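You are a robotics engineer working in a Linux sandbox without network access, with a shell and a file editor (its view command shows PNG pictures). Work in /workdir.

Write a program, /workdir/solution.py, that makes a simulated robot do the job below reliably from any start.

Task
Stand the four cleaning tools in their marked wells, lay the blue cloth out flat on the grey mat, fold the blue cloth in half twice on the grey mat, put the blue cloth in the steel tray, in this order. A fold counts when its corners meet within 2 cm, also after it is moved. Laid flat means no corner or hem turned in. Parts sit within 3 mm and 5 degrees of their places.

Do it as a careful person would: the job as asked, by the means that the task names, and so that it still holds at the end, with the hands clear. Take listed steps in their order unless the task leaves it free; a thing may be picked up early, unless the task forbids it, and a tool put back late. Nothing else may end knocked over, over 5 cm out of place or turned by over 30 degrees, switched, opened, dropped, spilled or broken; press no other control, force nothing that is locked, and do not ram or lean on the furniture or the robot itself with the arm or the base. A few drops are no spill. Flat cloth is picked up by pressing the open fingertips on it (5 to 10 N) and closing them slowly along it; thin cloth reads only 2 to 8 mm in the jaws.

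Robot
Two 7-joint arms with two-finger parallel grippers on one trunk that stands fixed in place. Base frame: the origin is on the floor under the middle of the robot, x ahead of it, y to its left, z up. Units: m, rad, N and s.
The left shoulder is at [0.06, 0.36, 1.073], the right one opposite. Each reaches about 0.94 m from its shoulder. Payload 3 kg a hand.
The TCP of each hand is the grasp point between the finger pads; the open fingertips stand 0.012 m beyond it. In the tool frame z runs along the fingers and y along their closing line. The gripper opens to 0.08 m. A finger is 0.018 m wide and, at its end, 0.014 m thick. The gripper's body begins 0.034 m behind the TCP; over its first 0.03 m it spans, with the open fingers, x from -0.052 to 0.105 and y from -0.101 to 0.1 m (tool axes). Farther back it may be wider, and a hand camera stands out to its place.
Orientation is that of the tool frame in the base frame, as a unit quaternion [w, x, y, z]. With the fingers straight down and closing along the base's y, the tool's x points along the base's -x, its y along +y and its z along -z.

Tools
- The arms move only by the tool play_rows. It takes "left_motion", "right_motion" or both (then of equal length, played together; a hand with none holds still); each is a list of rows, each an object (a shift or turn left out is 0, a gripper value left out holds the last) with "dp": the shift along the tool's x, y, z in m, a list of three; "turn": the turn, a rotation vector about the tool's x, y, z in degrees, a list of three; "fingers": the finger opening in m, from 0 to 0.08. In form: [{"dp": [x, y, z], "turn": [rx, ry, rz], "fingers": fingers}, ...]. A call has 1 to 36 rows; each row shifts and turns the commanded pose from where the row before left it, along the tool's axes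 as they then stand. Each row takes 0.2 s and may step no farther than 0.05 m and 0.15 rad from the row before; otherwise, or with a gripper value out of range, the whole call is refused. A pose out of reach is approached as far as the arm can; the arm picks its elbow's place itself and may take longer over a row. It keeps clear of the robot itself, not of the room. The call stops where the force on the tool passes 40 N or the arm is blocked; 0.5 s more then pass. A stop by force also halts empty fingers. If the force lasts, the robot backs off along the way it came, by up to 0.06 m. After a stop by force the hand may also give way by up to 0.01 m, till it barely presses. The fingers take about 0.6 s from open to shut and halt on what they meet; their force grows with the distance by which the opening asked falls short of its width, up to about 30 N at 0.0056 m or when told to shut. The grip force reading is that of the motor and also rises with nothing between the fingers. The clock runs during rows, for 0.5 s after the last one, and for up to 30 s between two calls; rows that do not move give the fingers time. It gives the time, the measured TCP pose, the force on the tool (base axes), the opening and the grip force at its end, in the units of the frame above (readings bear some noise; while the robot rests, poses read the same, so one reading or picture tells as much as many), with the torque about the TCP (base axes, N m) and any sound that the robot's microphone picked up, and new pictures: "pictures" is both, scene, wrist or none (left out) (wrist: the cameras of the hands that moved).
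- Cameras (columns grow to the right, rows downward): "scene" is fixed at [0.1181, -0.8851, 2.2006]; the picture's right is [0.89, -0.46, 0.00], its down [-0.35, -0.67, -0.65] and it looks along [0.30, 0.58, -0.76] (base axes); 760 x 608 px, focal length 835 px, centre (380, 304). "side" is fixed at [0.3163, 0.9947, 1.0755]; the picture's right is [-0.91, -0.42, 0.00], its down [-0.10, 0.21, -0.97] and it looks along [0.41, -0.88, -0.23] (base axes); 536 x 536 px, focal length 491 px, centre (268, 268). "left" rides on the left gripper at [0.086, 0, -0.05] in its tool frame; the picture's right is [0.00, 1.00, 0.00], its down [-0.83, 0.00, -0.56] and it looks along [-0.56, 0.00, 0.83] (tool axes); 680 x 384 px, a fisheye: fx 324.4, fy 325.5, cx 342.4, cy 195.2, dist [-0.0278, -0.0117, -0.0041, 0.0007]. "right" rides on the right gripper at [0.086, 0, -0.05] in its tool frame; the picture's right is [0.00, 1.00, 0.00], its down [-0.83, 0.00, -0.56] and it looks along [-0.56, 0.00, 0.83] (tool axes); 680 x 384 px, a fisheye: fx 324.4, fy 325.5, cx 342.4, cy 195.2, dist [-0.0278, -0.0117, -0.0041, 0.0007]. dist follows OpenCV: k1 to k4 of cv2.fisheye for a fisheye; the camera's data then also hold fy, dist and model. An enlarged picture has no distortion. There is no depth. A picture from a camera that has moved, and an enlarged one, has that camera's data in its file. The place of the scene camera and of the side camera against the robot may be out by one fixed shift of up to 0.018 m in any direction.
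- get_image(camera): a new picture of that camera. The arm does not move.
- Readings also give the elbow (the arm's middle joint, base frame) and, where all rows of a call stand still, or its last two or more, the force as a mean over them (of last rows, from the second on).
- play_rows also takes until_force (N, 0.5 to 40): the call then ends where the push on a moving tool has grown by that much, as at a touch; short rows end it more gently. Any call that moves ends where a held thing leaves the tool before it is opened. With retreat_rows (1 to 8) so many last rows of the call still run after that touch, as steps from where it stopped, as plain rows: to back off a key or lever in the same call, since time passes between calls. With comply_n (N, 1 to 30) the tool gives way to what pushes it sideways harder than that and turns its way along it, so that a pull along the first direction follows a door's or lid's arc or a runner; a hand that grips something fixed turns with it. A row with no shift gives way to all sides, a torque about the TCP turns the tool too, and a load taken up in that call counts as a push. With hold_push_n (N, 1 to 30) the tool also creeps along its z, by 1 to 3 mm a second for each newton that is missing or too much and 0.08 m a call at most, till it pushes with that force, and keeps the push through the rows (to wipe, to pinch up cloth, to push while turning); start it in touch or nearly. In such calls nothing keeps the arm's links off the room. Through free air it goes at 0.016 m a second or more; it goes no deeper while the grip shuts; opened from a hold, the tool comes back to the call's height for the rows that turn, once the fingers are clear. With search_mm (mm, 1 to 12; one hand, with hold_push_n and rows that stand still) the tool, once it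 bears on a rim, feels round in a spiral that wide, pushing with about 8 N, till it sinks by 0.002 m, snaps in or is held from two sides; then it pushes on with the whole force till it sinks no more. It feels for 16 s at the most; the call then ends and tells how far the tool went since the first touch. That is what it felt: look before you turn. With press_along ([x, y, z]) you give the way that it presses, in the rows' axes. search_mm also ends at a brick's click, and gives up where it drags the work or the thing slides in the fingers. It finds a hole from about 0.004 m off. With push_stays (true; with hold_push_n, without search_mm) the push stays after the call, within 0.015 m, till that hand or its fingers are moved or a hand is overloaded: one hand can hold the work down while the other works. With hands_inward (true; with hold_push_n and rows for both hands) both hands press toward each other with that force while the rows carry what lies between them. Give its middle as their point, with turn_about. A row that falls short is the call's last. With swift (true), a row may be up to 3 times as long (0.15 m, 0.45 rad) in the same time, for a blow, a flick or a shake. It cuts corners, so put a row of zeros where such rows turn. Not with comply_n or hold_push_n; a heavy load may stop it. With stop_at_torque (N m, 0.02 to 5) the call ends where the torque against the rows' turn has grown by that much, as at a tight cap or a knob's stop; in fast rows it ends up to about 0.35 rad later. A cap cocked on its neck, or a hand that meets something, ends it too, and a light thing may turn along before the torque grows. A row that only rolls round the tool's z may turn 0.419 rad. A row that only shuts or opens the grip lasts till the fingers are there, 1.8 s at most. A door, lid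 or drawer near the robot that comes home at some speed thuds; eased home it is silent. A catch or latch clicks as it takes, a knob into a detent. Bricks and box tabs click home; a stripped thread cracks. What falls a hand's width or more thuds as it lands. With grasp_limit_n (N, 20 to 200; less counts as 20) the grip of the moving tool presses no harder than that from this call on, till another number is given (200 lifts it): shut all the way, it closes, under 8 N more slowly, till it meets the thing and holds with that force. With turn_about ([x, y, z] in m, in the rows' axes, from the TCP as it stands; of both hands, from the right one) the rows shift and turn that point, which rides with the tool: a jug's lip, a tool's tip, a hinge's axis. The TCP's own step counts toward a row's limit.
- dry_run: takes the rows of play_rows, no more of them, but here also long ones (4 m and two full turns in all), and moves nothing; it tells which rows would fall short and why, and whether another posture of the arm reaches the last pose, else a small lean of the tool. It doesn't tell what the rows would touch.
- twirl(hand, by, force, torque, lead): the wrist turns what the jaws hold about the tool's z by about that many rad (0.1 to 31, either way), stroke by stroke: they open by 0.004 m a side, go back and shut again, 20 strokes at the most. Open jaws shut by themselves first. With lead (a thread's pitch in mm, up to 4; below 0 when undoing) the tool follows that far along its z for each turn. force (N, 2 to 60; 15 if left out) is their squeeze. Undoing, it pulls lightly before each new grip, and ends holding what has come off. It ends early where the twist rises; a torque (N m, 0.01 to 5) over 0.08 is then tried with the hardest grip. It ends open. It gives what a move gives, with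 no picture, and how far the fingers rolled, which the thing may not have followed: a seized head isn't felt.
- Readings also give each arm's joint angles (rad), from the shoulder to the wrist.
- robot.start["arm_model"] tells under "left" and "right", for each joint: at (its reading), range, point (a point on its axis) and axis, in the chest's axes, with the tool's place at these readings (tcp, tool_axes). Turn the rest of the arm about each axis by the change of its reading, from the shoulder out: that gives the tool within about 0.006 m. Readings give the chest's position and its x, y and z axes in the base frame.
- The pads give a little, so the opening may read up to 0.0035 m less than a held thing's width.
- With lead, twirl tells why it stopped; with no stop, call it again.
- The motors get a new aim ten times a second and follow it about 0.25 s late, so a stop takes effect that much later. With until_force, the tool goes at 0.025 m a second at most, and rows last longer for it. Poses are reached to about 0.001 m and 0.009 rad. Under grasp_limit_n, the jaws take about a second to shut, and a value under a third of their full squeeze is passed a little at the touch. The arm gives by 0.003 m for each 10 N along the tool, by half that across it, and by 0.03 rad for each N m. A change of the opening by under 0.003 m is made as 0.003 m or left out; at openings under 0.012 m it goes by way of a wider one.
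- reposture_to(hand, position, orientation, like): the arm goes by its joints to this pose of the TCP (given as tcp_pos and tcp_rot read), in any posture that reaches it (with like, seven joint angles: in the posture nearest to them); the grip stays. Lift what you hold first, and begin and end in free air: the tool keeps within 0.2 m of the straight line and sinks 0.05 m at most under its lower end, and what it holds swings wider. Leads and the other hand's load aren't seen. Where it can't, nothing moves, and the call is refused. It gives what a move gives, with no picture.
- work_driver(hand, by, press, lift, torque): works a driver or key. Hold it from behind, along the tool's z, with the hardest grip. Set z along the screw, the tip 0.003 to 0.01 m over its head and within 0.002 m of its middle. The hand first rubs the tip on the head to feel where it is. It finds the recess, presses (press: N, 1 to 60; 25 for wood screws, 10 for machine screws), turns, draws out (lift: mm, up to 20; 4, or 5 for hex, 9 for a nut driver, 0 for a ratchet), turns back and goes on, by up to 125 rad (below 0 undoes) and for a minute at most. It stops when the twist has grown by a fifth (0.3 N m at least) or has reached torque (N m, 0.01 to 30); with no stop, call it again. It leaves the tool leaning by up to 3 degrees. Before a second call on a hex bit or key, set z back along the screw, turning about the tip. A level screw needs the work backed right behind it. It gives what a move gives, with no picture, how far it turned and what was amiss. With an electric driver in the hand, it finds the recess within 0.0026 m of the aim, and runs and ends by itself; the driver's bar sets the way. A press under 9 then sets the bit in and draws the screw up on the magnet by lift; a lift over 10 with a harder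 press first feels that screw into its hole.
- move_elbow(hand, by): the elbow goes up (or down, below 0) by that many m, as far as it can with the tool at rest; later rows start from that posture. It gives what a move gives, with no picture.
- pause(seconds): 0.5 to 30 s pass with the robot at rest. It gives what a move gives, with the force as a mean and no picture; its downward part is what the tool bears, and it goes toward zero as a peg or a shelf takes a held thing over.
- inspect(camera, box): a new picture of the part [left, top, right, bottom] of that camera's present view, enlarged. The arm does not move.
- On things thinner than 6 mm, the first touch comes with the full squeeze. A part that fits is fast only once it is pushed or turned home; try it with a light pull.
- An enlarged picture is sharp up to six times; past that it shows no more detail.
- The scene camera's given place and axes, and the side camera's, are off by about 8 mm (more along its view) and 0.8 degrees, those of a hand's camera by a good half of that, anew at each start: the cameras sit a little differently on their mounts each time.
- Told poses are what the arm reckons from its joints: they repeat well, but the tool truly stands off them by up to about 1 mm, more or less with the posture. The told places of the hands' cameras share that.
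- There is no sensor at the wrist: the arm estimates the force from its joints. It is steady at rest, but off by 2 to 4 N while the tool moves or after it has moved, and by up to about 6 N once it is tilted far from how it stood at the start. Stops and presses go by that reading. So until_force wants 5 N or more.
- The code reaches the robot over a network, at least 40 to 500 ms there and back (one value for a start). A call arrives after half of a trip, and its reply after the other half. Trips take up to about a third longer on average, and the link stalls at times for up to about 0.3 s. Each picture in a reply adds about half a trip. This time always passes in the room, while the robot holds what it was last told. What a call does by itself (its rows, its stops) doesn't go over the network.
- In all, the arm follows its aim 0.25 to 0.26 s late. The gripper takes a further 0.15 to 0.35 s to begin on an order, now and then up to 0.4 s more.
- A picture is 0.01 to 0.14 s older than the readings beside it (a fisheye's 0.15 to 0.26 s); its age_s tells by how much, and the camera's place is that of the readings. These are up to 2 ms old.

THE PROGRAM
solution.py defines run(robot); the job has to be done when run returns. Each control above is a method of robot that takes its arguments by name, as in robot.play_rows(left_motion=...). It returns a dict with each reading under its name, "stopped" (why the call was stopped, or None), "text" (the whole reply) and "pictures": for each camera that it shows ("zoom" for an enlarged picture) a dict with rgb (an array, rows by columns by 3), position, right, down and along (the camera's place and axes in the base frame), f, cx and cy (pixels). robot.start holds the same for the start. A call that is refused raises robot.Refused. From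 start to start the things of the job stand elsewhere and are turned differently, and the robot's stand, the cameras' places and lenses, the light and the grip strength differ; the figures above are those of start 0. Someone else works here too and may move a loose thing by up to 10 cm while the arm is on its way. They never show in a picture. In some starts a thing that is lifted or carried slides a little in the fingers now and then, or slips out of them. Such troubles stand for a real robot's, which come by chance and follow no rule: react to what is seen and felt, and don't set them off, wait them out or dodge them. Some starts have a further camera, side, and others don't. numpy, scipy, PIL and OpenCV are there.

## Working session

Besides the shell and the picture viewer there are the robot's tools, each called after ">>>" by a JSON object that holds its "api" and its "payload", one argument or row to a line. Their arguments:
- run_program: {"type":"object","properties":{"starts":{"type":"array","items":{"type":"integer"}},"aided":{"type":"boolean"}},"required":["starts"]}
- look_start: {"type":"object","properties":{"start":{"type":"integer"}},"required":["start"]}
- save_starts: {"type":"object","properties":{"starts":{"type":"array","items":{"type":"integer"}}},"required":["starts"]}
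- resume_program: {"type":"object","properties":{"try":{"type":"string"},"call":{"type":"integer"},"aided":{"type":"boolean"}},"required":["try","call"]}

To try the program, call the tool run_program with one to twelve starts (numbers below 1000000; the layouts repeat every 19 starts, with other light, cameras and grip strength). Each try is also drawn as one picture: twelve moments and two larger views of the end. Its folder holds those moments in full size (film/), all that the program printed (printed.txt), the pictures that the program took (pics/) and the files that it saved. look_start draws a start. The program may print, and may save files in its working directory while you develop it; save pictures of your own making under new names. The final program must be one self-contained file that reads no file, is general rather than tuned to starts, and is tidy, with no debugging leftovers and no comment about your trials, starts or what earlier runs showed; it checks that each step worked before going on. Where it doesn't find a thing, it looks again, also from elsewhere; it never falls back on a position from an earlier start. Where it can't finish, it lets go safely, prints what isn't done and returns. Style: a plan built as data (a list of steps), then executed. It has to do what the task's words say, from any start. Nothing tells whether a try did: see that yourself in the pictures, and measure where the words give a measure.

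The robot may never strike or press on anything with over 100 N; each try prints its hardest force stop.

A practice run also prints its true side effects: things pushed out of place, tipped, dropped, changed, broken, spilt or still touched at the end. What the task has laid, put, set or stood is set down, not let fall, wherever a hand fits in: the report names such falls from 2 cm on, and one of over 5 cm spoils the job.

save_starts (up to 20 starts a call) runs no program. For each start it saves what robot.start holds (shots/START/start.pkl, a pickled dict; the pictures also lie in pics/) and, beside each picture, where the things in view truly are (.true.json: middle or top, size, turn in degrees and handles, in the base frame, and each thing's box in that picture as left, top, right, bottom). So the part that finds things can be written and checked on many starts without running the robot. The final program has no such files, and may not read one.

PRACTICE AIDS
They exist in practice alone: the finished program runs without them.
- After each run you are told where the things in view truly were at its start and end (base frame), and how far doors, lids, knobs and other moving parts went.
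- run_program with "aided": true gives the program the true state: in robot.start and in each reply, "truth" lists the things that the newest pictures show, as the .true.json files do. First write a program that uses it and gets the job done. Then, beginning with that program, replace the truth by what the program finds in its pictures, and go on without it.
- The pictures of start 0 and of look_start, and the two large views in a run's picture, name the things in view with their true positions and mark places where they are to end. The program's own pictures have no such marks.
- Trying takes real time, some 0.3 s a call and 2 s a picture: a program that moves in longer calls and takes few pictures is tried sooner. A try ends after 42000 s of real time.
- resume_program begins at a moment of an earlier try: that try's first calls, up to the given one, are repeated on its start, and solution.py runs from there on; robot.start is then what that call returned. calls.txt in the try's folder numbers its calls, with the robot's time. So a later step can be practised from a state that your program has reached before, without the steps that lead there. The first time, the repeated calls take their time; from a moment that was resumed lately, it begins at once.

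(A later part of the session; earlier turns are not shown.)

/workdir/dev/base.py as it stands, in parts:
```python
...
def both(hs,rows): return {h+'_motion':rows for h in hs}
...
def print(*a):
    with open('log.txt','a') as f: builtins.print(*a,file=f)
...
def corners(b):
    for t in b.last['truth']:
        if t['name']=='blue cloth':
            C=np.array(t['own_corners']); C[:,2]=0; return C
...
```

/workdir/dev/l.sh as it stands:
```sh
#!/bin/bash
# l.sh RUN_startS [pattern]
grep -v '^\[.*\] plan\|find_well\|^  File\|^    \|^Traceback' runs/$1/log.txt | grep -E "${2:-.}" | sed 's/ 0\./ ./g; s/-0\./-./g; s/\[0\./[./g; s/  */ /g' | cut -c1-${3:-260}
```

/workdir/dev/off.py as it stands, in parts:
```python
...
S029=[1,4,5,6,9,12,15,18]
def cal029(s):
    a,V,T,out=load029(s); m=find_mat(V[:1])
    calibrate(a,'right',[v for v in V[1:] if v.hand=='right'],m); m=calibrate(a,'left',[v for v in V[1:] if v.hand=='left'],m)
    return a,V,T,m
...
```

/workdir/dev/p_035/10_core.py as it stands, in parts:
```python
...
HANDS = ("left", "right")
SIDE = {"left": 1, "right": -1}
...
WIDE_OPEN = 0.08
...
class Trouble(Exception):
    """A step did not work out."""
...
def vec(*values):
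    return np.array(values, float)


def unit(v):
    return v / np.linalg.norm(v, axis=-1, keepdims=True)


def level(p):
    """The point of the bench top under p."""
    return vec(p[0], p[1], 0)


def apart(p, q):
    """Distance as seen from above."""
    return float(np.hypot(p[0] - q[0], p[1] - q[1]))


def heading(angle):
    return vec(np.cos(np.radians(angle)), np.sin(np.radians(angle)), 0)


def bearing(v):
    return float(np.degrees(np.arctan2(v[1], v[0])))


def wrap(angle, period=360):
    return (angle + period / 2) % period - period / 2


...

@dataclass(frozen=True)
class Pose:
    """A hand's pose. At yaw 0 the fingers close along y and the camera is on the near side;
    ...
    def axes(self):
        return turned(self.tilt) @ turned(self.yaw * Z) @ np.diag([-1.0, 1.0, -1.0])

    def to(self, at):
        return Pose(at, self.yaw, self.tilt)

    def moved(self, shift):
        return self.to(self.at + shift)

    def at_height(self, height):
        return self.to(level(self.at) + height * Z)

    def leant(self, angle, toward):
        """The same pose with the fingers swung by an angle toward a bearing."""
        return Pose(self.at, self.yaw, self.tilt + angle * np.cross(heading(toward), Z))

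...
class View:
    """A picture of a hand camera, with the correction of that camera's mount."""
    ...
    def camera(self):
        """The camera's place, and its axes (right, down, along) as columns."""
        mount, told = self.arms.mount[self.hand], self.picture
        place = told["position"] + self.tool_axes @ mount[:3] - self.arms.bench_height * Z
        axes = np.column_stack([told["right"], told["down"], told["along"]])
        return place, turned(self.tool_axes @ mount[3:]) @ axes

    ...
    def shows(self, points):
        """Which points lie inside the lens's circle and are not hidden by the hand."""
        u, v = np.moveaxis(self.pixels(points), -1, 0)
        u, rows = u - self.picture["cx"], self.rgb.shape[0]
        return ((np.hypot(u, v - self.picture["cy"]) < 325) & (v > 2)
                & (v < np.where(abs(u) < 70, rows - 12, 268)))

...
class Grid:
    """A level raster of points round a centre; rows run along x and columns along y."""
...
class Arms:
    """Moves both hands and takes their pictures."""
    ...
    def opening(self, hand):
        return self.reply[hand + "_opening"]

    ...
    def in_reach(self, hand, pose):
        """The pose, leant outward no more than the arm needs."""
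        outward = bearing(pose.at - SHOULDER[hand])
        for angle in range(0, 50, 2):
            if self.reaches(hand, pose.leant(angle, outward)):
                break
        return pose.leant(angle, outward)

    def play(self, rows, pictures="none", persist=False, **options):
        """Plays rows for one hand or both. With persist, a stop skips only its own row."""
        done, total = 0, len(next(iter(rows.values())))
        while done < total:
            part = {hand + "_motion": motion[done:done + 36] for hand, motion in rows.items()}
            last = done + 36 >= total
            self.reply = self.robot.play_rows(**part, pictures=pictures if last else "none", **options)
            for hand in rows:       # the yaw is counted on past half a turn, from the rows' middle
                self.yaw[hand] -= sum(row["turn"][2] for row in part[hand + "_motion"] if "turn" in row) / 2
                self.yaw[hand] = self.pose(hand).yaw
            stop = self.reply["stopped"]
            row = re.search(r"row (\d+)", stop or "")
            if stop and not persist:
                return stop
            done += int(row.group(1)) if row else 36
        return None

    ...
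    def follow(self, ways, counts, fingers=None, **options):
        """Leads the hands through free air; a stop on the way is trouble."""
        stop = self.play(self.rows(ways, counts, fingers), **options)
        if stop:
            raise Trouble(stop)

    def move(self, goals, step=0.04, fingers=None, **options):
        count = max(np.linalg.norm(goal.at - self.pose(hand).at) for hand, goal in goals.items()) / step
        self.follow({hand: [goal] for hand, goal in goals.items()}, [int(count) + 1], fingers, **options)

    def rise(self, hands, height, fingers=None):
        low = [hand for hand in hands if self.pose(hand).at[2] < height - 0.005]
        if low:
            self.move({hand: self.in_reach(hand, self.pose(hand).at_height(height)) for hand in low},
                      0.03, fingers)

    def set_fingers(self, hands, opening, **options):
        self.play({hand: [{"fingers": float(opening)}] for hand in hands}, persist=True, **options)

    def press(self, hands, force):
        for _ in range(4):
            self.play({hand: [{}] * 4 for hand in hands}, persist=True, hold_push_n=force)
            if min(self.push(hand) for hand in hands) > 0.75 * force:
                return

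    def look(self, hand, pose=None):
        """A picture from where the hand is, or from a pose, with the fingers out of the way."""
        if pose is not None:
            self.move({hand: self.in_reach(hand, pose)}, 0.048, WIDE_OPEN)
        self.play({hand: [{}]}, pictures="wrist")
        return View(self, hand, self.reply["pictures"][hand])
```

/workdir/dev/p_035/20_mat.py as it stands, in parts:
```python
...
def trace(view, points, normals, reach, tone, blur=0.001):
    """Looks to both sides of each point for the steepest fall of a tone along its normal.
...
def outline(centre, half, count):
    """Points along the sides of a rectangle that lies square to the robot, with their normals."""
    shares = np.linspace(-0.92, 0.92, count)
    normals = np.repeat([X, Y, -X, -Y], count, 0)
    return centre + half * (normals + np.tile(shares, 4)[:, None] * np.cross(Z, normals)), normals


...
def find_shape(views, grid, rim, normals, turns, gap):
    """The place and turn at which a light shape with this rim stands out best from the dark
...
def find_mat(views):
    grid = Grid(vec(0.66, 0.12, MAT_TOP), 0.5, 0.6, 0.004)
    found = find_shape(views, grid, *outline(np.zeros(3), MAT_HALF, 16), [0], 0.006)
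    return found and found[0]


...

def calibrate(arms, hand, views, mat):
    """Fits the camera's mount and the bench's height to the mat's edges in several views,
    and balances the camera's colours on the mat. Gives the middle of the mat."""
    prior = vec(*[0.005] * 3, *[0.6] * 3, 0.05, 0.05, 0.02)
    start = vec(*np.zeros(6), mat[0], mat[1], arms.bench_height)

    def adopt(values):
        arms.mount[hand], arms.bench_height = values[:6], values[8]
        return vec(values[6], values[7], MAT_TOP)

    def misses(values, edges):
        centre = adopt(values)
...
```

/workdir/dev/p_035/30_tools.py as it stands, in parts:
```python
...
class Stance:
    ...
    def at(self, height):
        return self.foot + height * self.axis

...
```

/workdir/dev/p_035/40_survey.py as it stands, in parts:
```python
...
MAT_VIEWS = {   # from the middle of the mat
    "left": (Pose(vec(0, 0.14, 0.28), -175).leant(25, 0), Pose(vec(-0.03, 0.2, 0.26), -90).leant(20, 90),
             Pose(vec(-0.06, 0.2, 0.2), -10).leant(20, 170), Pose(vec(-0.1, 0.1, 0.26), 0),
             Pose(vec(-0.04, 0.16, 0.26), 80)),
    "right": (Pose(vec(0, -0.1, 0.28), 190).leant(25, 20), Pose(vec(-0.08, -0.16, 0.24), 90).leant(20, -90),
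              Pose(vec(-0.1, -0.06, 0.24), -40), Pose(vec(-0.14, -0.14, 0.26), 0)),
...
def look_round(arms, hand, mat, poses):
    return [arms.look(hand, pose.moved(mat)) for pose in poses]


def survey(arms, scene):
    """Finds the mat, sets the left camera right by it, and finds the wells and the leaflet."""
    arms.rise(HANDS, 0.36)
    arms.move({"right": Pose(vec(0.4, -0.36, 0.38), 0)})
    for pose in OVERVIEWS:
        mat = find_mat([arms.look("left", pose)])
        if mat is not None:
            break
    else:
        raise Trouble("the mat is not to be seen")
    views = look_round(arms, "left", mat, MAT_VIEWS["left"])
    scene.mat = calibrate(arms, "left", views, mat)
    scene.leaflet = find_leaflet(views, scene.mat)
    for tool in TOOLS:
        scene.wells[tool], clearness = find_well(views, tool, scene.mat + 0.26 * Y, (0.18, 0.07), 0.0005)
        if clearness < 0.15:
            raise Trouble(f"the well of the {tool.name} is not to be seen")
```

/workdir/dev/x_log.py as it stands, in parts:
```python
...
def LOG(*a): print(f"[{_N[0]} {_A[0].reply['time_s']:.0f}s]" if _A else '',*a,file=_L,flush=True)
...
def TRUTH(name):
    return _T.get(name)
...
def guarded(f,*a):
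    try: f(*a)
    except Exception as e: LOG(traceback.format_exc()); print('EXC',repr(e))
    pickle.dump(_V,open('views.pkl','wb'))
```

```bash
cd /workdir; python3 - <<'E'
import re
p='dev/p/10_core.py'; s=open(p).read()
s=s.replace('''        """Plays rows for one hand or both. With persist, a stop skips only its own row."""''','''        """Plays rows for one hand or both, and gives the reason if they were stopped. With
        persist, they go on when a hold seems to be lost, as it often does with thin cloth."""''')
s=s.replace('''            if stop and not persist:
                return stop''','''            if stop and not (persist and "left the tool" in stop):
                return stop''')
s=s.replace('''    def look(self, hand, pose=None):
        """A picture from where the hand is, or from a pose, with the fingers out of the way."""
        if pose is not None:
            self.move({hand: self.in_reach(hand, pose)}, 0.048, WIDE_OPEN)
        self.play({hand: [{}]}, pictures="wrist")
        return View(self, hand, self.reply["pictures"][hand])''','''    def look(self, hand):
        """A picture from where the hand is."""
        self.play({hand: [{}]}, pictures="wrist", persist=True)
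        return View(self, hand, self.reply["pictures"][hand])

    def look_from(self, poses):
        """Pictures from a pose of one hand or of both, with the fingers out of the way."""
        self.move({hand: self.in_reach(hand, pose) for hand, pose in poses.items()}, 0.048, WIDE_OPEN)
        self.play({hand: [{}] for hand in poses}, pictures="wrist")
        return [View(self, hand, self.reply["pictures"][hand]) for hand in poses]''')
open(p,'w').write(s)
p='dev/p/40_survey.py'; s=open(p).read()
s=s.replace('return [arms.look(hand, pose.moved(mat)) for pose in poses]','return [view for pose in poses for view in arms.look_from({hand: pose.moved(mat)})]')
s=s.replace('find_mat([arms.look("left", pose)])','find_mat(arms.look_from({"left": pose}))')
s=s.replace('''@dataclass
class Scene:''','''PARKED = {"left": Pose(vec(-0.2, 0.3, 0.28), -45), "right": Pose(vec(-0.15, -0.42, 0.28), 45)}


@dataclass
class Scene:''').replace('''}


PARKED''','''}
PARKED''')
s=s.replace('''    scene.mat = calibrate(arms, "left", views, mat)''','''    scene.mat = calibrate(arms, "left", views, mat, 0.03)''')
s+='''

def park(arms, scene, hands):
    arms.rise(hands, 0.16)
    arms.move({hand: PARKED[hand].moved(scene.mat) for hand in hands}, 0.048)


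def set_right_camera(arms, scene):
    park(arms, scene, ["left"])
    calibrate(arms, "right", look_round(arms, "right", scene.mat, MAT_VIEWS["right"][::-1]), scene.mat, 0.0007)
'''
open(p,'w').write(s)
p='dev/p/20_mat.py'; s=open(p).read()
s=s.replace('def calibrate(arms, hand, views, mat):','def calibrate(arms, hand, views, mat, doubt):')
s=s.replace('''    and balances the camera's colours on the mat. Gives the middle of the mat."""
    prior = vec(*[0.005] * 3, *[0.6] * 3, 0.05, 0.05, 0.02)''','''    and balances the camera's colours on the mat. The doubt is how far the mat's place may
    be out so far. Gives the middle of the mat."""
    prior = vec(*[0.005] * 3, *[0.6] * 3, doubt, doubt, doubt / 2)''')
open(p,'w').write(s)
E
grep -n 'arms.look(' dev/p/*.py | cut -c1-150
sed -i "s/calibrate(a,'right',\[v for v in V\[1:\] if v.hand=='right'\],m); m=calibrate(a,'left',\[v for v in V\[1:\] if v.hand=='left'\],m)/m=calibrate(a,'left',[v for v in V[1:] if v.hand=='left'],m,0.03); calibrate(a,'right',[v for v in V[1:] if v.hand=='right'],m,0.0007)/" dev/off.py
cat > dev/p/60_cloth_sight.py <<'E'
# ---------------------------------------------------------------------------- finding the cloth and the tray

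CLOTH = 0.276           # the length of a hem
CLOTH_TOP = 0.003
TRAY_HALF = 0.105
TRAY_RIM = 0.025
TRAY_FLOOR = 0.004


def blueness(colours):
    return (colours[..., 2] - colours[..., 0]) / (colours[..., 2] + colours[..., 0] + 0.15)


def from_above(views, grid, tone):
    """A tone at each point, by the view that looks down on it most steeply; nan where none does."""
    slants = [np.where(view.shows(grid.points), unit(grid.points - view.camera()[0])[..., 2], 0) for view in views]
    tones = np.array([tone(view.colours(grid.points)) for view in views])
    return np.where(np.min(slants, 0) < -0.5, np.take_along_axis(tones, np.argmin(slants, 0)[None], 0)[0], np.nan)


class Outline:
    """The cloth as seen from above: the points of its rim, and the smallest rectangle round it."""

    def __init__(self, rim, whole):
        self.rim, self.whole = rim, whole
        self.contour = rim[:, :2].astype(np.float32)
        self.area = cv2.contourArea(self.contour)
        middle, _, turn = cv2.minAreaRect(self.contour * 1000)
        self.middle = level(middle) / 1000
        self.ahead, self.left = heading(wrap(turn, 90)), heading(wrap(turn, 90) + 90)
        self.size = np.ptp(rim @ self.ahead), np.ptp(rim @ self.left)

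    def outermost(self, direction):
        extent = self.rim @ unit(direction)
        return self.rim[extent > extent.max() - 0.0007].mean(0)

    def corner(self, ahead, left):
        return self.outermost(ahead * self.ahead + left * self.left)

    def inside(self, point):
        """How far a point lies inside the rim; below 0 if it is outside."""
        return cv2.pointPolygonTest(self.contour, (float(point[0]), float(point[1])), True)

    def near_hem(self):
        """The two points on the robot's side that look most like the ends of a hem that lies
        straight: by hand, and with the direction that leads from the hem into the cloth."""
        tips = {tuple(self.outermost(heading(angle))) for angle in range(0, 360, 15)}

        def likeness(ends):
            right, left = np.array(ends)
            span, along = apart(right, left), unit(left - right)
            inward = np.cross(along, Z)
            if inward[0] < 0.4 or not 0.17 < span < CLOTH + 0.012:
                return -np.inf
            hem = [abs(self.inside(point)) < 0.005 for point in np.linspace(right, left, 20)]
            sides = [abs(self.inside(end + step * inward)) < 0.005 for end in (right, left) for step in (0.012, 0.024)]
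            behind = max((right - self.rim) @ inward)
            return np.mean(hem) + 0.4 * np.mean(sides) + 8 * min(span, CLOTH - 0.008) - 8 * behind + 0.3 * inward[0]

        ends = max(itertools.permutations(tips, 2), key=likeness)
        if likeness(ends) == -np.inf:
            raise Trouble("the cloth offers nothing to take it by")
        right, left = np.array(ends)
        return {"left": left, "right": right}, np.cross(unit(left - right), Z)


def find_cloth(views, middle, reach_x, reach_y):
    """The outline of the largest blue patch on the bench, or None."""
    grid = Grid(level(middle) + CLOTH_TOP * Z, reach_x, reach_y, 0.0008)
    blue = from_above(views, grid, blueness)
    unseen = cv2.dilate(np.pad(np.isnan(blue)[1:-1, 1:-1], 1, constant_values=True).astype(np.uint8), np.ones((5, 5)))
    mask = cv2.morphologyEx((np.nan_to_num(blue) > 0.16).astype(np.uint8), cv2.MORPH_OPEN, np.ones((3, 3)))
    patches = cv2.findContours(mask, cv2.RETR_EXTERNAL, cv2.CHAIN_APPROX_NONE)[0]
    patch = max(patches, key=cv2.contourArea, default=None)
    if patch is None or cv2.contourArea(patch) * grid.step ** 2 < 0.004:
        return None
    columns, rows = patch[:, 0].T
    return Outline(grid.place(rows, columns) - CLOTH_TOP * Z, not unseen[rows, columns].any())


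def find_tray(views, middle):
    """The middle and the turn of the tray, or None."""
    rim, normals = outline(np.zeros(3), vec(TRAY_HALF, TRAY_HALF, 0), 12)
    grid = Grid(level(middle) + TRAY_RIM * Z, 0.26, 0.26, 0.002)
    return find_shape(views, grid, rim, normals, range(-42, 46, 3), 0.003)


def find_right_edge(view, start):
    """The y of the bench's right edge, which is sought from a bare point of the bench on."""
    points = level(start) + np.arange(0, 0.4, 0.0005)[:, None, None] * -Y + np.linspace(-0.05, 0.05, 21)[:, None] * X
    colours = np.median(view.colours(points), 1)
    unlike = np.linalg.norm(colours - np.median(colours[:60], 0), axis=1) * view.shows(points).all(1)
    beyond = np.flatnonzero(np.convolve(unlike > 0.12, np.ones(30), "valid") == 30)
    if not len(beyond):
        raise Trouble("the bench's edge is not to be seen")
    return points[beyond[0], 0, 1]
E
cat > dev/p/70_cloth.py <<'E'
# ---------------------------------------------------------------------------- handling the cloth

PINCH = 0.04            # how far the fingers are open before they pinch
TOUCH = 0.015           # the height of the TCP when the fingertips rest on the cloth
LANE = -0.027           # the cloth lies this far to the left of the mat's middle, clear of the tools
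CLOTH_SEARCHES = (vec(-0.2, -0.33, 0.33), vec(-0.24, -0.05, 0.36), vec(-0.05, -0.3, 0.36), vec(-0.3, -0.42, 0.36))


def abreast(hand, point, height, inward=X):
    """A pose for work with both hands on a hem: the cameras are on the outer sides."""
    return Pose(level(point) + height * Z, bearing(inward) - 90 * SIDE[hand])


class Folding:
    """Lays out the cloth, folds it and puts it into the tray."""

    def __init__(self, arms, scene):
        self.arms, self.scene = arms, scene

    def see(self, poses, middle, reach=0.22):
        cloth = find_cloth(self.arms.look_from(poses), middle, reach, reach)
        if not (cloth and cloth.whole):
            raise Trouble("the cloth is not where it was")
        return cloth

    def see_with_both(self, middle, height=0.22, inward=X):
        self.arms.rise(HANDS, 0.13)
        along = np.cross(Z, inward)
        return self.see({hand: abreast(hand, middle + 0.11 * SIDE[hand] * along, height, inward) for hand in HANDS},
                        middle, 0.26)

    def search(self):
        """Looks for the cloth all over the bench, with the right hand."""
        park(self.arms, self.scene, HANDS)
        views = []
        for place in CLOTH_SEARCHES:
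            views += self.arms.look_from({"right": Pose(self.scene.mat + place, 0)})
            cloth = find_cloth(views, self.scene.mat - 0.18 * Y, 0.3, 0.41)
            if cloth and cloth.whole:
                return cloth
        raise Trouble("the cloth is not to be seen")

    def glide(self, ways, counts, **options):
        """Leads hands that hold the cloth through their poses."""
        reachable = {hand: [self.arms.in_reach(hand, pose) for pose in way] for hand, way in ways.items()}
        self.arms.follow(reachable, counts, persist=True, **options)

    def shift(self, hands, shifts, counts):
        """Moves the hands to places given from where they are."""
        self.arms.follow({hand: [self.arms.pose(hand).moved(shift) for shift in shifts] for hand in hands},
                         counts, persist=True)

    def check_hold(self, hands):
        if min(self.arms.opening(hand) for hand in hands) < 0.0006:
            raise Trouble("the cloth is not in the fingers")

    def bear_down(self, poses, opening, force):
        """Sets the fingertips on the cloth and presses them down."""
        self.arms.move({hand: pose.at_height(0.07) for hand, pose in poses.items()}, fingers=opening)
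        self.arms.follow({hand: [pose.at_height(0.037), pose.at_height(TOUCH + 0.004)]
                          for hand, pose in poses.items()}, [2, 2])
        self.arms.press(poses, force)

    def stroke(self, hand, way, counts, force):
        """Slides the fingertips along, pressing all the while."""
        height = self.arms.pose(hand).at[2]
        self.arms.follow({hand: [pose.at_height(height) for pose in way]}, counts, hold_push_n=force)
        self.shift([hand], [0.06 * Z], [3])

    def pinch(self, grips, opening=PINCH, draw=0 * X):
        """Closes the pressed fingertips slowly along the cloth. With a direction to draw in,
        the finger ahead stays where it is and the other one scoops."""
        widths = [opening, *np.arange(opening - 0.004, 0.0035, -0.004), 0, 0, 0, 0]
        for _ in range(2):
            self.bear_down(grips, opening, 8)
            rows = {hand: [{"fingers": float(after),
                            "dp": (grip.axes.T @ draw * (before - after) / 2 + 0.00002 * (-1) ** k * X).tolist()}
                           for k, (before, after) in enumerate(zip(widths, widths[1:]))]
                    for hand, grip in grips.items()}
            self.arms.play(rows, persist=True, hold_push_n=8)
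            grips = {hand: grip for hand, grip in grips.items() if self.arms.opening(hand) < 0.0008}
            if not grips:
                return
        raise Trouble("the fingers did not get hold of the cloth")

    def smooth_back(self, heap):
        """Strokes what lies on top of the heap away from the hem."""
        ends, inward = heap.near_hem()
        start = Pose(ends["left"] + 0.087 * inward + 0.069 * np.cross(inward, Z), bearing(inward) + 90)
        self.arms.move({"right": start.at_height(0.16)}, 0.048)
        self.bear_down({"right": start}, 0, 5)
        self.stroke("right", [start.moved(0.07 * inward)], [7], 5)

    def lay_out(self):
        """Lifts the cloth by the ends of a hem, and draws it over the mat as it comes down."""
        mat, heap = self.scene.mat, self.search()
        if heap.area < 0.8 * CLOTH ** 2:
            self.smooth_back(heap)
        ends, inward = heap.near_hem()
        hem = (ends["left"] + ends["right"]) / 2
        ends, inward = self.see_with_both(hem + 0.05 * inward, 0.24, inward).near_hem()
        along = np.cross(Z, inward)
        grips = {hand: abreast(hand, ends[hand] + 0.017 * inward - 0.014 * SIDE[hand] * along, 0, inward)
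                 for hand in HANDS}
        self.pinch(grips)
        self.glide({hand: [grip.at_height(0.06), grip.moved(0.03 * inward + 0.3 * Z)]
                    for hand, grip in grips.items()}, [3, 9])
        self.check_hold(HANDS)
        span = apart(grips["left"].at, grips["right"].at)
        path = ((-0.1, 0.3), (0.115, 0.277), (0.115, 0.242), (0.035, 0.172), (-0.045, 0.097),
                (-0.108, 0.042), (-0.133, 0.019))
        self.glide({hand: [abreast(hand, mat + vec(x, LANE + SIDE[hand] * span / 2, 0), height) for x, height in path]
                    for hand in HANDS}, [9, 8, 1, 4, 4, 4, 3])
        self.arms.press(HANDS, 5)
        self.arms.play({hand: [{"dp": (self.arms.pose(hand).axes.T @ X * -0.003).tolist(), "fingers": 0.005 * k}
                               for k in range(1, 9)] + [{}] for hand in HANDS}, persist=True, hold_push_n=5)
        self.shift(HANDS, [0.03 * Z, 0.15 * Z], [2, 3])
        self.iron(self.see_with_both(mat + vec(-0.025, LANE, 0)))

    def iron(self, cloth):
        """Presses the marks of the pinch out of the near corners."""
        self.bear_down({hand: abreast(hand, cloth.corner(-1, SIDE[hand]) + 0.016 * cloth.ahead
                                      - 0.012 * SIDE[hand] * cloth.left, 0) for hand in HANDS}, 0, 15)
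        self.arms.press(HANDS, 15)
        self.shift(HANDS, [0.06 * Z], [2])

    def fold_first(self):
        """Lifts the cloth by the ends of its middle line, so that it hangs double, and lays it down."""
        mat = self.scene.mat
        cloth = self.see_with_both(mat + vec(-0.025, LANE, 0))
        far = {hand: cloth.corner(1, SIDE[hand]) for hand in HANDS}
        along = unit(far["left"] - far["right"])
        ahead = np.cross(along, Z)
        grips = {hand: self.arms.in_reach(hand, abreast(hand, far[hand] - 0.136 * ahead - 0.016 * SIDE[hand] * along,
                                                        TOUCH, ahead)) for hand in HANDS}
        self.pinch(grips)
        self.glide({hand: [grip.at_height(0.05), grip.at_height(0.15)] for hand, grip in grips.items()}, [3, 6])
        self.check_hold(HANDS)
        span = apart(grips["left"].at, grips["right"].at) + 0.002
        path = ((-0.001, 0.145), (-0.031, 0.121), (-0.119, 0.043), (-0.149, 0.019))
        self.glide({hand: [abreast(hand, mat + vec(x, LANE + SIDE[hand] * span / 2, 0), height) for x, height in path]
                    for hand in HANDS}, [9, 5, 7, 3])
        self.arms.set_fingers(HANDS, 0.05)
        self.shift(HANDS, [0.004 * Z, vec(-0.045, 0, 0.004), vec(-0.045, 0, 0.034), vec(-0.045, 0, 0.13)], [1, 4, 2, 3])

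    def fold_second(self):
        """Scoops up the left end of the folded cloth and turns it over on to the right end."""
        middle = self.scene.mat + vec(-0.1, LANE, 0)
        watch = abreast("right", middle + vec(0.05, -0.29, 0), 0.22)
        views = self.arms.look_from({"left": abreast("left", middle + 0.065 * Y, 0.17), "right": watch})
        cloth = find_cloth(views, middle, 0.2, 0.25)
        far = {hand: cloth.corner(1, SIDE[hand]) for hand in HANDS}
        left = unit(far["left"] - far["right"])
        ahead = np.cross(left, Z)
        sites = far["left"] - np.outer(np.linspace(0.059, 0.079, 7), ahead)
        found, _ = trace(views[0], sites + CLOTH_TOP * Z, np.tile(left, (7, 1)), 0.012, blueness, 0.0007)
        edge = level(np.median(found, 0))
        self.note("edge", edge, far, cloth)
        yaw, taken = bearing(ahead), 0.036
        grip = Pose(edge - 0.0155 * left, yaw).leant(1.6, bearing(-left))
        self.arms.move({"left": grip.at_height(0.16)})
        self.pinch({"left": grip}, 0.041, -left)
        radius, start = CLOTH / 2 - taken, level(self.arms.pose("left").at)

        def arc(foot, angles):
            return [Pose(foot + radius * np.cos(np.radians(angle)) * left
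                         + (0.022 + 0.85 * radius * np.sin(np.radians(angle))) * Z, yaw) for angle in angles]

        self.glide({"left": arc(start - radius * left, (15, 30, 50, 70, 90))}, [2] * 5)
        self.check_hold(["left"])
        corner = find_cloth([self.arms.look("right")], middle - 0.15 * Y, 0.15, 0.1).outermost(ahead - left)
        self.note("corner", corner)
        end = Pose(corner - 0.069 * ahead + taken * left + 0.032 * Z, yaw)
        self.glide({"left": arc(level(end.at) + radius * left, (110, 130, 150)) + [end]}, [2, 1, 1, 4])
        self.arms.set_fingers(["left"], 0.04)
        self.shift(["left"], [0.004 * Z, 0.002 * Z - 0.051 * left, 0.058 * Z - 0.051 * left], [1, 6, 3])

    def see_packet(self, middle):
        return self.see({"right": Pose(level(middle) + vec(0, 0, 0.2), 0).leant(20, 180)}, middle)

    def slide_to_edge(self):
        """Turns the packet's open corner to the right and slides it out over the bench's edge."""
        mat = self.scene.mat
        park(self.arms, self.scene, ["left"])
        lane = mat + vec(-0.105, -0.5, 0)
        views = self.arms.look_from({"right": Pose(lane + vec(0, 0.056, 0.2), 90).leant(10, -90)})
        self.scene.edge = find_right_edge(views[0], lane + 0.15 * Y)
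        views = self.arms.look_from({"right": Pose(mat + vec(0.06, -0.325, 0.3), 0).leant(15, 0)})
        self.scene.tray = find_tray(views, mat + vec(0.145, -0.325, 0))
        self.note("bench", self.scene.edge - mat[1], self.scene.tray)
        packet = self.see_packet(mat + vec(-0.1, LANE - 0.069, 0))
        corner = packet.corner(1, -1)
        outward = unit(packet.ahead - packet.left)
        start = Pose(corner - 0.096 * outward, 180 + bearing(outward))
        self.arms.move({"right": start.at_height(0.16)})
        self.bear_down({"right": start}, 0.07, 5)
        way = [Pose(vec(lane[0], start.at[1] - 0.12, 0), 90), Pose(vec(lane[0], self.scene.edge + 0.096 - 0.036, 0), 90)]
        self.stroke("right", way, [10, 20], 5)

    def clamp_corner(self):
        """Takes the overhanging corner by its faces, with the hand nearly level."""
        lane = vec(self.scene.mat[0] - 0.105, self.scene.edge, 0)
        packet = self.see({"right": Pose(lane + vec(0, 0.03, 0.17), 90).leant(10, -90)}, lane + 0.06 * Y, 0.16)
        corner = packet.outermost(-Y)
        overhang = self.scene.edge - corner[1]
        depth = min(0.022, overhang - 0.015)
        self.note("overhang", corner, overhang, packet)
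        grip = Pose(corner + depth * Y + 0.002 * Z, 0).leant(70, 90)
        way = [Pose(corner + vec(0, -0.05, 0.18), 0), grip.to(corner + vec(0, -0.07, 0.12)),
               grip.moved(-0.07 * grip.axes[:, 2]), grip]
        self.arms.follow({"right": way}, [4, 4, 4, 5], 0.06)
        self.arms.set_fingers(["right"], 0)
        self.check_hold(["right"])
        return grip, depth

    def put_in_tray(self):
        grip, depth = self.clamp_corner()
        hanging = 0.193 - depth
        lift = ((0.003, 0.03, 70), (0.045, 0.11, 55), (hanging - 0.05, hanging + 0.04, 45))
        self.glide({"right": [Pose(grip.at + vec(0, y, height), 0).leant(tilt, 90) for y, height, tilt in lift]}, [3, 6, 8])
        self.check_hold(["right"])
        tray, turn = self.scene.tray
        back = heading(turn + 45)
        end = tray - (0.08 - depth) * back
        path = ((hanging, hanging + 0.035, 50), (hanging, hanging - 0.002, 50), (hanging - 0.03, hanging - 0.03, 48),
                (0.06, 0.066, 33), (0.025, 0.036, 22), (0, 0.022, 14))
        way = [Pose(end + way * back + (0.006 + height) * Z, turn - 45).leant(tilt, turn + 45) for way, height, tilt in path]
        self.arms.follow({"right": way}, [10, 3, 2, 6, 3, 3], persist=True)
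        self.arms.set_fingers(["right"], 0.035)
        self.shift(["right"], [0.006 * Z, 0.006 * Z - 0.035 * back, 0.062 * Z - 0.04 * back], [1, 5, 3])
        self.arms.rise(["right"], 0.16)
        self.note("in tray", self.see({"right": Pose(tray + vec(-0.04, 0, 0.24), 0)}, tray, 0.16))

    def note(self, *values):
        pass
E
cat > dev/x_cloth.py <<'E'
def TC():
    t=TRUTH('blue cloth'); return np.array(t['own_corners'])-[0,0,0.74] if t else np.zeros((4,3))
def mm(x): return np.round(np.array(x)*1e3,1).tolist()
def gap(C,pairs): return mm([np.linalg.norm(C[a]-C[b]) for a,b in pairs])
_f0=_f
def _f(x):
    if isinstance(x,Outline): return f'O(mid {x.middle[:2]} turn {bearing(x.ahead):.1f} size {mm(x.size)} area {x.area/CLOTH**2:.3f} whole {x.whole})'
    return _f0(x)
def _note(s,*v): LOG('NOTE',_f(v),'| true',mm(TC()))
Folding.note=_note
_fc=find_cloth
def find_cloth(v,*a):
    r=_fc(v,*a); C=TC()
    LOG('find_cloth',_f(v),_f(r),'| true corners to rim',mm([r.inside(c) for c in C]) if r else None,'sides',gap(C,[(0,1),(1,2),(2,3),(3,0)]),'diag',gap(C,[(0,2),(1,3)]),'z',mm(C[:,2])); return r
_nh=Outline.near_hem
def _near(s):
    e,n=_nh(s); C=TC(); LOG('   hem',mm([min((c-e[h] for c in C),key=np.linalg.norm) for h in HANDS])); return e,n
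Outline.near_hem=_near
_p=Folding.pinch
def _pinch(s,g,*a):
    _p(s,g,*a); LOG('   pinched',[(s.arms.opening(h),round(s.arms.pose(h).at[2],4)) for h in g])
Folding.pinch=_pinch
watch(globals(),'find_tray','find_right_edge')
watch(Folding,'clamp_corner')
def main(robot):
    arms=Arms(robot); scene=Scene(); survey(arms,scene); set_right_camera(arms,scene); LOG('bench',arms.bench_height,arms.mount); F=Folding(arms,scene)
    for n in ('lay_out','fold_first','fold_second','slide_to_edge','put_in_tray'):
        LOG('=====',n); getattr(F,n)()
    C=TC(); print('END gap',max(gap(C,itertools.combinations(range(4),2))),'centre-tray',mm(np.array(TRUTH('blue cloth')['centre'])-TRUTH('steel tray')['top']))
def run(robot): guarded(main,robot)
E
python3 - <<'E'
exec(open('/workdir/dev/off.py').read())
for s in S029:
    a,V,T,m=cal029(s); R=[v for v in V if v.hand=='right']
    c=find_cloth(R,m-0.18*Y,0.3,0.41); e,n=c.near_hem(); C=np.array(T['blue cloth']['own_corners'])
    t=find_tray(R[-1:],m+vec(0.145,-0.325,0))
    print(s,a.bench_height.round(4),(m-T['grey mat']['top'])[:2],c.whole,round(c.area/CLOTH**2,2),((e['left']-C[3])[:2]*1e3).round(1),((e['right']-C[0])[:2]*1e3).round(1),t and (t[0]-m,t[1]))
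E
dev/build.sh dev/x_log.py dev/x_cloth.py
```

```text
dev/p/50_rack.py:144:        view = self.arms.look("left")
dev/p/50_rack.py:169:        view = self.arms.look("left")
1 0.7399 [-0.0003 -0.0009] True 0.48 [ 0.5 -1.1] [0.8 3.1] (array([ 0.145, -0.323,  0.   ]), 0)
4 0.7402 [-0.0003  0.001 ] True 0.48 [0.9 0.8] [1.6 3.2] (array([ 0.147, -0.325,  0.   ]), 0)
5 0.7403 [0.0004 0.0006] True 0.48 [2. 1.] [2.6 1.8] (array([ 0.147, -0.325,  0.   ]), 0)
6 0.7393 [ 0.0006 -0.    ] True 0.48 [-0.4  0.2] [1.8 0.9] (array([ 0.145, -0.325,  0.   ]), 0)
9 0.7394 [0.0002 0.0001] True 0.48 [-1.2 -0.1] [ 0.2 -0.7] (array([ 0.145, -0.325,  0.   ]), 0)
12 0.7393 [-0.0001  0.0004] True 0.48 [ 0.3 -1.2] [1.2 1.7] (array([ 0.147, -0.325,  0.   ]), 0)
15 0.7419 [0.0002 0.0008] True 0.48 [0.  0.6] [1.6 1.3] (array([ 0.145, -0.325,  0.   ]), 0)
18 0.7404 [ 0.0002 -0.0004] True 0.49 [0.2 0.5] [0.8 1.6] (array([ 0.145, -0.325,  0.   ]), 0)
1512 lines
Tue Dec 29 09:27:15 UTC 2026
```

>>> {"api": "run_program", "payload": {
  "starts": [0,5,6,7],
  "aided": true
}}

```text
start 0: the program ran to its end; ended at 235 s after 102 calls; force stops 0; side effects: none; picture: runs/036_start0/film.png
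truly, at the start (base frame, m): dust blower middle [0.562, 0.526, 0.797], turned 94.0 degrees; dropper bottle middle [0.863, 0.533, 0.785], turned 16.0 degrees; swab tube middle [0.635, 0.5, 0.789], turned -106.0 degrees; lens brush middle [0.76, 0.489, 0.791], turned -67.0 degrees; blue cloth middle [0.635, -0.203, 0.746], its own corners [[0.568, -0.313, 0.741], [0.723, -0.351, 0.741], [0.626, -0.121, 0.749], [0.561, -0.05, 0.741]], 51% lying open; grey mat top [0.718, 0.165, 0.742], turned -90.0 degrees; steel tray top [0.863, -0.16, 0.744], turned -90.0 degrees
truly, at the end (base frame, m): dust blower middle [0.562, 0.526, 0.797], turned 94.0 degrees; dropper bottle middle [0.863, 0.533, 0.785], turned 16.0 degrees; swab tube middle [0.635, 0.5, 0.789], turned -106.0 degrees; lens brush middle [0.76, 0.489, 0.791], turned -67.0 degrees; blue cloth middle [0.952, -0.07, 0.755], its own corners [[0.887, -0.135, 0.745], [0.885, -0.124, 0.746], [0.891, -0.114, 0.747], [0.897, -0.112, 0.748]], 24% lying open; grey mat top [0.718, 0.165, 0.742], turned -90.0 degrees; steel tray top [0.863, -0.16, 0.744], turned -90.0 degrees; steel tray middle [0.863, -0.16, 0.752], turned -90.0 degrees; thumb nut middle [0.718, 0.698, 0.746], turned 90.0 degrees; thumb nut middle [0.788, 0.698, 0.746], turned 90.0 degrees
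EXC Trouble('the cloth is not where it was')

start 5: the program ran to its end; ended at 245 s after 104 calls; force stops 0; side effects: none; picture: runs/036_start5/film.png
truly, at the start (base frame, m): dust blower middle [0.397, 0.436, 0.797], turned -87.0 degrees; dropper bottle middle [0.774, 0.473, 0.785], turned 68.0 degrees; swab tube middle [0.562, 0.49, 0.789], turned -58.0 degrees; lens brush middle [0.464, 0.42, 0.791], turned -97.0 degrees; blue cloth middle [0.434, -0.216, 0.746], its own corners [[0.363, -0.328, 0.741], [0.521, -0.365, 0.741], [0.426, -0.135, 0.749], [0.362, -0.062, 0.741]], 51% lying open; grey mat top [0.568, 0.115, 0.742], turned -90.0 degrees; steel tray top [0.713, -0.21, 0.744], turned -90.0 degrees; steel tray middle [0.713, -0.21, 0.752], turned -90.0 degrees
truly, at the end (base frame, m): dust blower middle [0.397, 0.436, 0.797], turned -87.0 degrees; dropper bottle middle [0.774, 0.473, 0.785], turned 68.0 degrees; swab tube middle [0.562, 0.49, 0.789], turned -58.0 degrees; lens brush middle [0.464, 0.42, 0.791], turned -97.0 degrees; blue cloth middle [0.712, -0.213, 0.751], its own corners [[0.643, -0.279, 0.745], [0.644, -0.279, 0.746], [0.641, -0.268, 0.747], [0.652, -0.265, 0.749]], 25% lying open; grey mat top [0.568, 0.115, 0.742], turned -90.0 degrees; steel tray top [0.713, -0.21, 0.744], turned -90.0 degrees; steel tray middle [0.713, -0.21, 0.752], turned -90.0 degrees; thumb nut middle [0.568, 0.648, 0.746], turned 90.0 degrees; thumb nut middle [0.638, 0.648, 0.746], turned 90.0 degrees
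EXC KeyError('top')

start 6: the program ran to its end; ended at 262 s after 102 calls; force stops 0; side effects: none; picture: runs/036_start6/film.png
truly, at the start (base frame, m): dust blower middle [0.578, 0.46, 0.797], turned 70.0 degrees; dropper bottle middle [0.649, 0.495, 0.785], turned -121.0 degrees; swab tube middle [0.854, 0.47, 0.789], turned -86.0 degrees; lens brush middle [0.752, 0.453, 0.791], turned -117.0 degrees; blue cloth middle [0.628, -0.226, 0.746], its own corners [[0.56, -0.337, 0.741], [0.715, -0.374, 0.741], [0.619, -0.145, 0.749], [0.555, -0.073, 0.741]], 52% lying open; grey mat top [0.768, 0.115, 0.742], turned -90.0 degrees; steel tray top [0.913, -0.21, 0.744], turned -90.0 degrees; steel tray middle [0.913, -0.21, 0.752], turned -90.0 degrees
truly, at the end (base frame, m): dust blower middle [0.578, 0.46, 0.797], turned 70.0 degrees; dropper bottle middle [0.649, 0.495, 0.785], turned -121.0 degrees; swab tube middle [0.854, 0.47, 0.789], turned -86.0 degrees; lens brush middle [0.752, 0.453, 0.791], turned -117.0 degrees; blue cloth middle [0.945, -0.159, 0.757], its own corners [[0.928, -0.242, 0.745], [0.926, -0.242, 0.745], [0.893, -0.209, 0.745], [0.9, -0.204, 0.747]], 24% lying open; grey mat top [0.768, 0.115, 0.742], turned -90.0 degrees; steel tray top [0.913, -0.21, 0.744], turned -90.0 degrees; steel tray middle [0.913, -0.21, 0.752], turned -90.0 degrees; thumb nut middle [0.768, 0.648, 0.746], turned 90.0 degrees; thumb nut middle [0.838, 0.648, 0.746], turned 90.0 degrees
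EXC KeyError('top')

start 7: the program ran to its end; ended at 245 s after 101 calls; force stops 1, the hardest at 40 N; side effects: none; picture: runs/036_start7/film.png
truly, at the start (base frame, m): dust blower middle [0.524, 0.376, 0.797], turned -86.0 degrees; dropper bottle middle [0.614, 0.437, 0.785], turned 36.0 degrees; swab tube middle [0.744, 0.397, 0.789], turned -72.0 degrees; lens brush middle [0.681, 0.405, 0.791], turned -58.0 degrees; blue cloth middle [0.537, -0.288, 0.746], its own corners [[0.483, -0.405, 0.741], [0.641, -0.425, 0.741], [0.52, -0.208, 0.749], [0.447, -0.144, 0.741]], 51% lying open; grey mat top [0.618, 0.065, 0.742], turned -90.0 degrees; steel tray top [0.763, -0.26, 0.744], turned -90.0 degrees; steel tray middle [0.763, -0.26, 0.752], turned -90.0 degrees
truly, at the end (base frame, m): dust blower middle [0.524, 0.376, 0.797], turned -86.0 degrees; dropper bottle middle [0.614, 0.437, 0.785], turned 36.0 degrees; swab tube middle [0.744, 0.397, 0.789], turned -72.0 degrees; lens brush middle [0.681, 0.405, 0.791], turned -58.0 degrees; blue cloth middle [0.76, -0.265, 0.747], its own corners [[0.691, -0.332, 0.747], [0.691, -0.33, 0.747], [0.691, -0.319, 0.748], [0.702, -0.318, 0.749]], 27% lying open; grey mat top [0.618, 0.065, 0.742], turned -90.0 degrees; steel tray top [0.763, -0.26, 0.744], turned -90.0 degrees; steel tray middle [0.763, -0.26, 0.752], turned -90.0 degrees; thumb nut middle [0.618, 0.598, 0.746], turned 90.0 degrees; thumb nut middle [0.688, 0.598, 0.746], turned 90.0 degrees
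EXC KeyError('top')
```

```bash
cd /workdir; for s in 0 6; do dev/l.sh 036_start$s . 420; done
```

```text
[23 53s] bench .7393689746698076 {'left': array([ .0052, .0022, -.0061, .0272, -.0676, .0881]), 'right': array([ .0003, .0003, .001 , -.2201, .0919, -.0273])}
[23 53s] ===== lay_out
[26 61s] find_cloth (V26) O(mid [ .6469 -.2006] turn 1.2 size [169.7, 306.8] area .508 whole True) | true corners to rim [-.8, -1.1, 33.3, -.4] sides [159.6, 249.7, 96.6, 263.1] diag [200.7, 341.8] z [1.0, 1.0, 9.0, 1.0]
[26 61s] hem [[-1.7, -.4, 1.0], [-1.5, -.2, 1.0]]
[33 75s] hem [[-4.7, -2.4, 1.0], [-.5, -.2, 1.0]]
[36 82s] find_cloth (V36, V36) O(mid [ .6647 -.2005] turn 2.5 size [205.8, 309.2] area .659 whole True) | true corners to rim [-.1, -.6, 34.9, .3] sides [159.1, 244.6, 148.8, 261.2] diag [238.9, 343.3] z [1.0, 1.0, 1.0, 1.0]
[36 82s] hem [[-.2, -.2, 1.0], [-.7, .2, 1.0]]
[41 94s] pinched [(0.0023, np.float64(0.014)), (0.0101, np.float64(0.0139))]
[50 116s] find_cloth (V50, V50) O(mid [.6886 .1325] turn -4.7 size [275.4, 276.8] area .954 whole True) | true corners to rim [-2.1, -.9, -1.3, -4.6] sides [268.1, 275.8, 265.4, 267.0] diag [382.0, 379.0] z [3.0, 3.0, 3.0, 3.0]
[55 124s] ===== fold_first
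[58 128s] find_cloth (V58, V58) O(mid [.6872 .133 ] turn -4.9 size [278.8, 275.8] area .958 whole True) | true corners to rim [-2.1, -1.3, -1.8, -1.6] sides [268.1, 275.8, 271.4, 266.5] diag [382.0, 382.9] z [3.0, 3.0, 3.0, 3.0]
[62 138s] pinched [(0.002, np.float64(0.0159)), (0.002, np.float64(0.0164))]
[66 150s] ===== fold_second
[68 153s] find_cloth (V68, V68) O(mid [.6271 .1416] turn .0 size [144.8, 276.8] area .498 whole True) | true corners to rim [-1.3, -2.1, -.6, -.2] sides [4.1, 272.1, 5.4, 275.1] diag [273.2, 274.0] z [3.0, 3.0, 8.0, 8.0]
[68 153s] NOTE (edge, [.6267 .2776 . ], {left:[.6957 .2738 . ], right:[.6893 .0046 . ]}, O(mid [.6271 .1416] turn .0 size [144.8, 276.8] area .498 whole True)) | true [[687.0, 2.0, 3.0], [691.0, 3.0, 3.0], [695.0, 275.0, 8.0], [690.0, 277.0, 8.0]]
[73 164s] pinched [(0.0035, np.float64(0.016))]
[75 168s] find_cloth (V75) O(mid [.6243 .0468] turn .0 size [136.0, 84.8] area .136 whole False) | true corners to rim [-1.5, -2.2, -75.8, -75.8] sides [3.2, 191.4, 8.9, 194.8] diag [192.1, 194.2] z [3.0, 3.0, 106.0, 110.0]
[75 168s] NOTE (corner, [.6892 .0059 . ]) | true [[688.0, 3.0, 3.0], [691.0, 4.0, 3.0], [680.0, 165.0, 106.0], [672.0, 165.0, 110.0]]
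[78 175s] ===== slide_to_edge
[82 182s] find_right_edge (V82, [ .6129 -.1838 . ]) -> -.3693 
[84 186s] find_tray ((V84), [ .8629 -.1588 . ]) -> ([ .8649 -.1608 . ], 0) 
[84 186s] NOTE (bench, -.5355, ([ .8649 -.1608 . ], 0)) | true [[688.0, 3.0, 3.0], [690.0, 3.0, 4.0], [682.0, .0, 4.0], [679.0, 6.0, 11.0]]
[86 191s] find_cloth (V86) O(mid [.6262 .0715] turn -.8 size [148.4, 140.5] area .251 whole True) | true corners to rim [-.8, -1.3, -.6, 5.4] sides [2.2, 8.5, 9.7, 12.4] diag [6.8, 13.4] z [3.0, 4.0, 4.0, 11.0]
[92 208s] ===== put_in_tray
[94 210s] find_cloth (V94) O(mid [ .6095 -.3082] turn 42.8 size [142.8, 147.5] area .253 whole True) | true corners to rim [.3, -1.7, -1.3, 2.9] sides [2.2, 9.2, 11.6, 15.4] diag [8.1, 16.4] z [-10.0, -10.0, -6.0, 4.0]
[94 210s] NOTE (overhang, [ .6121 -.4013 . ], .0320, O(mid [ .6095 -.3082] turn 42.8 size [142.8, 147.5] area .253 whole True)) | true [[611.0, -401.0, -10.0], [612.0, -403.0, -10.0], [604.0, -401.0, -6.0], [607.0, -396.0, 4.0]]
[96 219s] clamp_corner () -> (P([ .6121 -.3843 .002 ] y0 t[70. -.]), .0170) 
[98 223s] TEXT right hand out of reach, approached as far as the arm can: row 10 (row 10: the arm is stretched; short by .006 m and .017 rad)
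[102 234s] find_cloth (V102) O(mid [ .9503 -.0717] turn -2.9 size [143.7, 146.4] area .222 whole False) | true corners to rim [-4.1, -3.2, 3.0, 8.9] sides [11.2, 11.7, 6.4, 25.3] diag [21.5, 17.1] z [5.0, 6.0, 7.0, 8.0]
[102 234s] Traceback (most recent call last):
<run_path>.Trouble: the cloth is not where it was
[23 60s] bench .7394770342946895 {'left': array([ .0023, -.0049, -.0015, -.2255, -.0903, .0955]), 'right': array([ .0071, .0012, -.0078, -.4336, -.1535, .1547])}
[23 60s] ===== lay_out
[26 68s] find_cloth (V26) O(mid [ .6385 -.2234] turn 1.4 size [167.5, 305.6] area .503 whole True) | true corners to rim [-.0, -1.1, 35.6, .4] sides [159.4, 248.4, 96.7, 264.0] diag [201.0, 340.9] z [1.0, 1.0, 9.0, 1.0]
[26 68s] hem [[.5, .2, 1.0], [-.1, -.2, 1.0]]
[33 83s] hem [[-2.5, -1.8, 1.0], [.9, .8, 1.0]]
[36 89s] find_cloth (V36, V36) O(mid [ .6574 -.2244] turn 1.2 size [207.3, 305.5] area .652 whole True) | true corners to rim [-.5, -.3, 36.1, .4] sides [158.1, 240.3, 150.4, 261.2] diag [236.6, 341.8] z [1.0, 1.0, 1.0, 1.0]
[36 89s] hem [[-.0, -.3, 1.0], [-1.6, .9, 1.0]]
[40 106s] pinched [(0.0024, np.float64(0.0143)), (0.0102, np.float64(0.0138))]
[49 129s] find_cloth (V49, V49) O(mid [.7403 .0798] turn -4.8 size [276.4, 276.0] area .957 whole True) | true corners to rim [-.9, -.1, -1.4, -5.6] sides [268.1, 275.9, 267.4, 266.9] diag [382.8, 379.6] z [3.0, 3.0, 3.0, 3.0]
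[54 139s] ===== fold_first
[57 143s] find_cloth (V57, V57) O(mid [.7393 .08 ] turn -4.8 size [278.4, 276.2] area .961 whole True) | true corners to rim [-.9, -.1, -1.4, -2.9] sides [268.1, 275.9, 271.5, 267.6] diag [382.8, 383.0] z [3.0, 3.0, 3.0, 3.0]
[61 155s] pinched [(0.002, np.float64(0.0162)), (0.002, np.float64(0.0158))]
[65 169s] ===== fold_second
[67 172s] find_cloth (V67, V67) O(mid [.6779 .0892] turn -.5 size [146.1, 277.5] area .494 whole True) | true corners to rim [1.0, -2.3, -2.2, -.1] sides [4.2, 276.2, 11.6, 271.4] diag [273.3, 274.5] z [3.0, 3.0, 14.0, 17.0]
[67 172s] NOTE (edge, [.6776 .2243 . ], {left:[.7466 .2217 . ], right:[ .7391 -.0494 . ]}, O(mid [.6779 .0892] turn -.5 size [146.1, 277.5] area .494 whole True)) | true [[737.0, -49.0, 3.0], [740.0, -52.0, 3.0], [742.0, 224.0, 14.0], [731.0, 222.0, 17.0]]
[72 184s] pinched [(0.0034, np.float64(0.0165))]
[74 188s] find_cloth (V74) O(mid [ .6749 -.0038] turn -1.5 size [140.2, 86.6] area .142 whole False) | true corners to rim [.8, -2.5, -73.4, -70.4] sides [4.2, 190.6, 8.8, 186.9] diag [187.9, 189.7] z [3.0, 3.0, 103.0, 105.0]
[74 188s] NOTE (corner, [ .7397 -.0482 . ]) | true [[738.0, -48.0, 3.0], [741.0, -51.0, 3.0], [732.0, 111.0, 103.0], [724.0, 108.0, 105.0]]
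[77 195s] ===== slide_to_edge
[81 205s] find_right_edge (V81, [ .6635 -.2354 . ]) -> -.4199 
[83 210s] find_tray ((V83), [ .9135 -.2104 . ]) -> ([ .9135 -.2104 . ], 0) 
[83 210s] NOTE (bench, -.5345, ([ .9135 -.2104 . ], 0)) | true [[738.0, -48.0, 3.0], [741.0, -50.0, 3.0], [735.0, -59.0, 7.0], [727.0, -50.0, 9.0]]
[85 215s] find_cloth (V85) O(mid [.6786 .0151] turn -2.8 size [146.3, 146.0] area .259 whole True) | true corners to rim [2.5, -.8, 1.6, 9.1] sides [3.6, 11.5, 12.2, 12.7] diag [12.1, 15.2] z [3.0, 3.0, 7.0, 9.0]
[92 235s] ===== put_in_tray
[94 237s] find_cloth (V94) O(mid [ .6688 -.3557] turn -44.7 size [149.4, 147.7] area .272 whole True) | true corners to rim [1.7, -.5, -1.3, 7.4] sides [3.2, 12.1, 11.7, 16.1] diag [14.1, 16.4] z [-4.0, -4.0, 3.0, 7.0]
[94 237s] NOTE (overhang, [ .6639 -.4527 . ], .0328, O(mid [ .6688 -.3557] turn -44.7 size [149.4, 147.7] area .272 whole True)) | true [[674.0, -447.0, -4.0], [673.0, -450.0, -4.0], [664.0, -454.0, 3.0], [663.0, -443.0, 7.0]]
[96 247s] clamp_corner () -> (P([ .6639 -.4349 .002 ] y0 t[70. -.]), .0178) 
[98 251s] TEXT right hand out of reach, approached as far as the arm can: row 9 (row 9: the arm is stretched; short by .018 m and .035 rad)
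[102 262s] find_cloth (V102) O(mid [ .9533 -.1458] turn 14.2 size [180.6, 173.8] area .273 whole True) | true corners to rim [-1.2, -1.2, -2.1, 4.8] sides [2.0, 46.7, 8.8, 47.2] diag [48.1, 46.1] z [5.0, 5.0, 5.0, 7.0]
[102 262s] NOTE (in tray, O(mid [ .9533 -.1458] turn 14.2 size [180.6, 173.8] area .273 whole True)) | true [[928.0, -242.0, 5.0], [926.0, -242.0, 5.0], [893.0, -209.0, 5.0], [900.0, -204.0, 7.0]]
[102 262s] Traceback (most recent call last):
KeyError: 'top'
```

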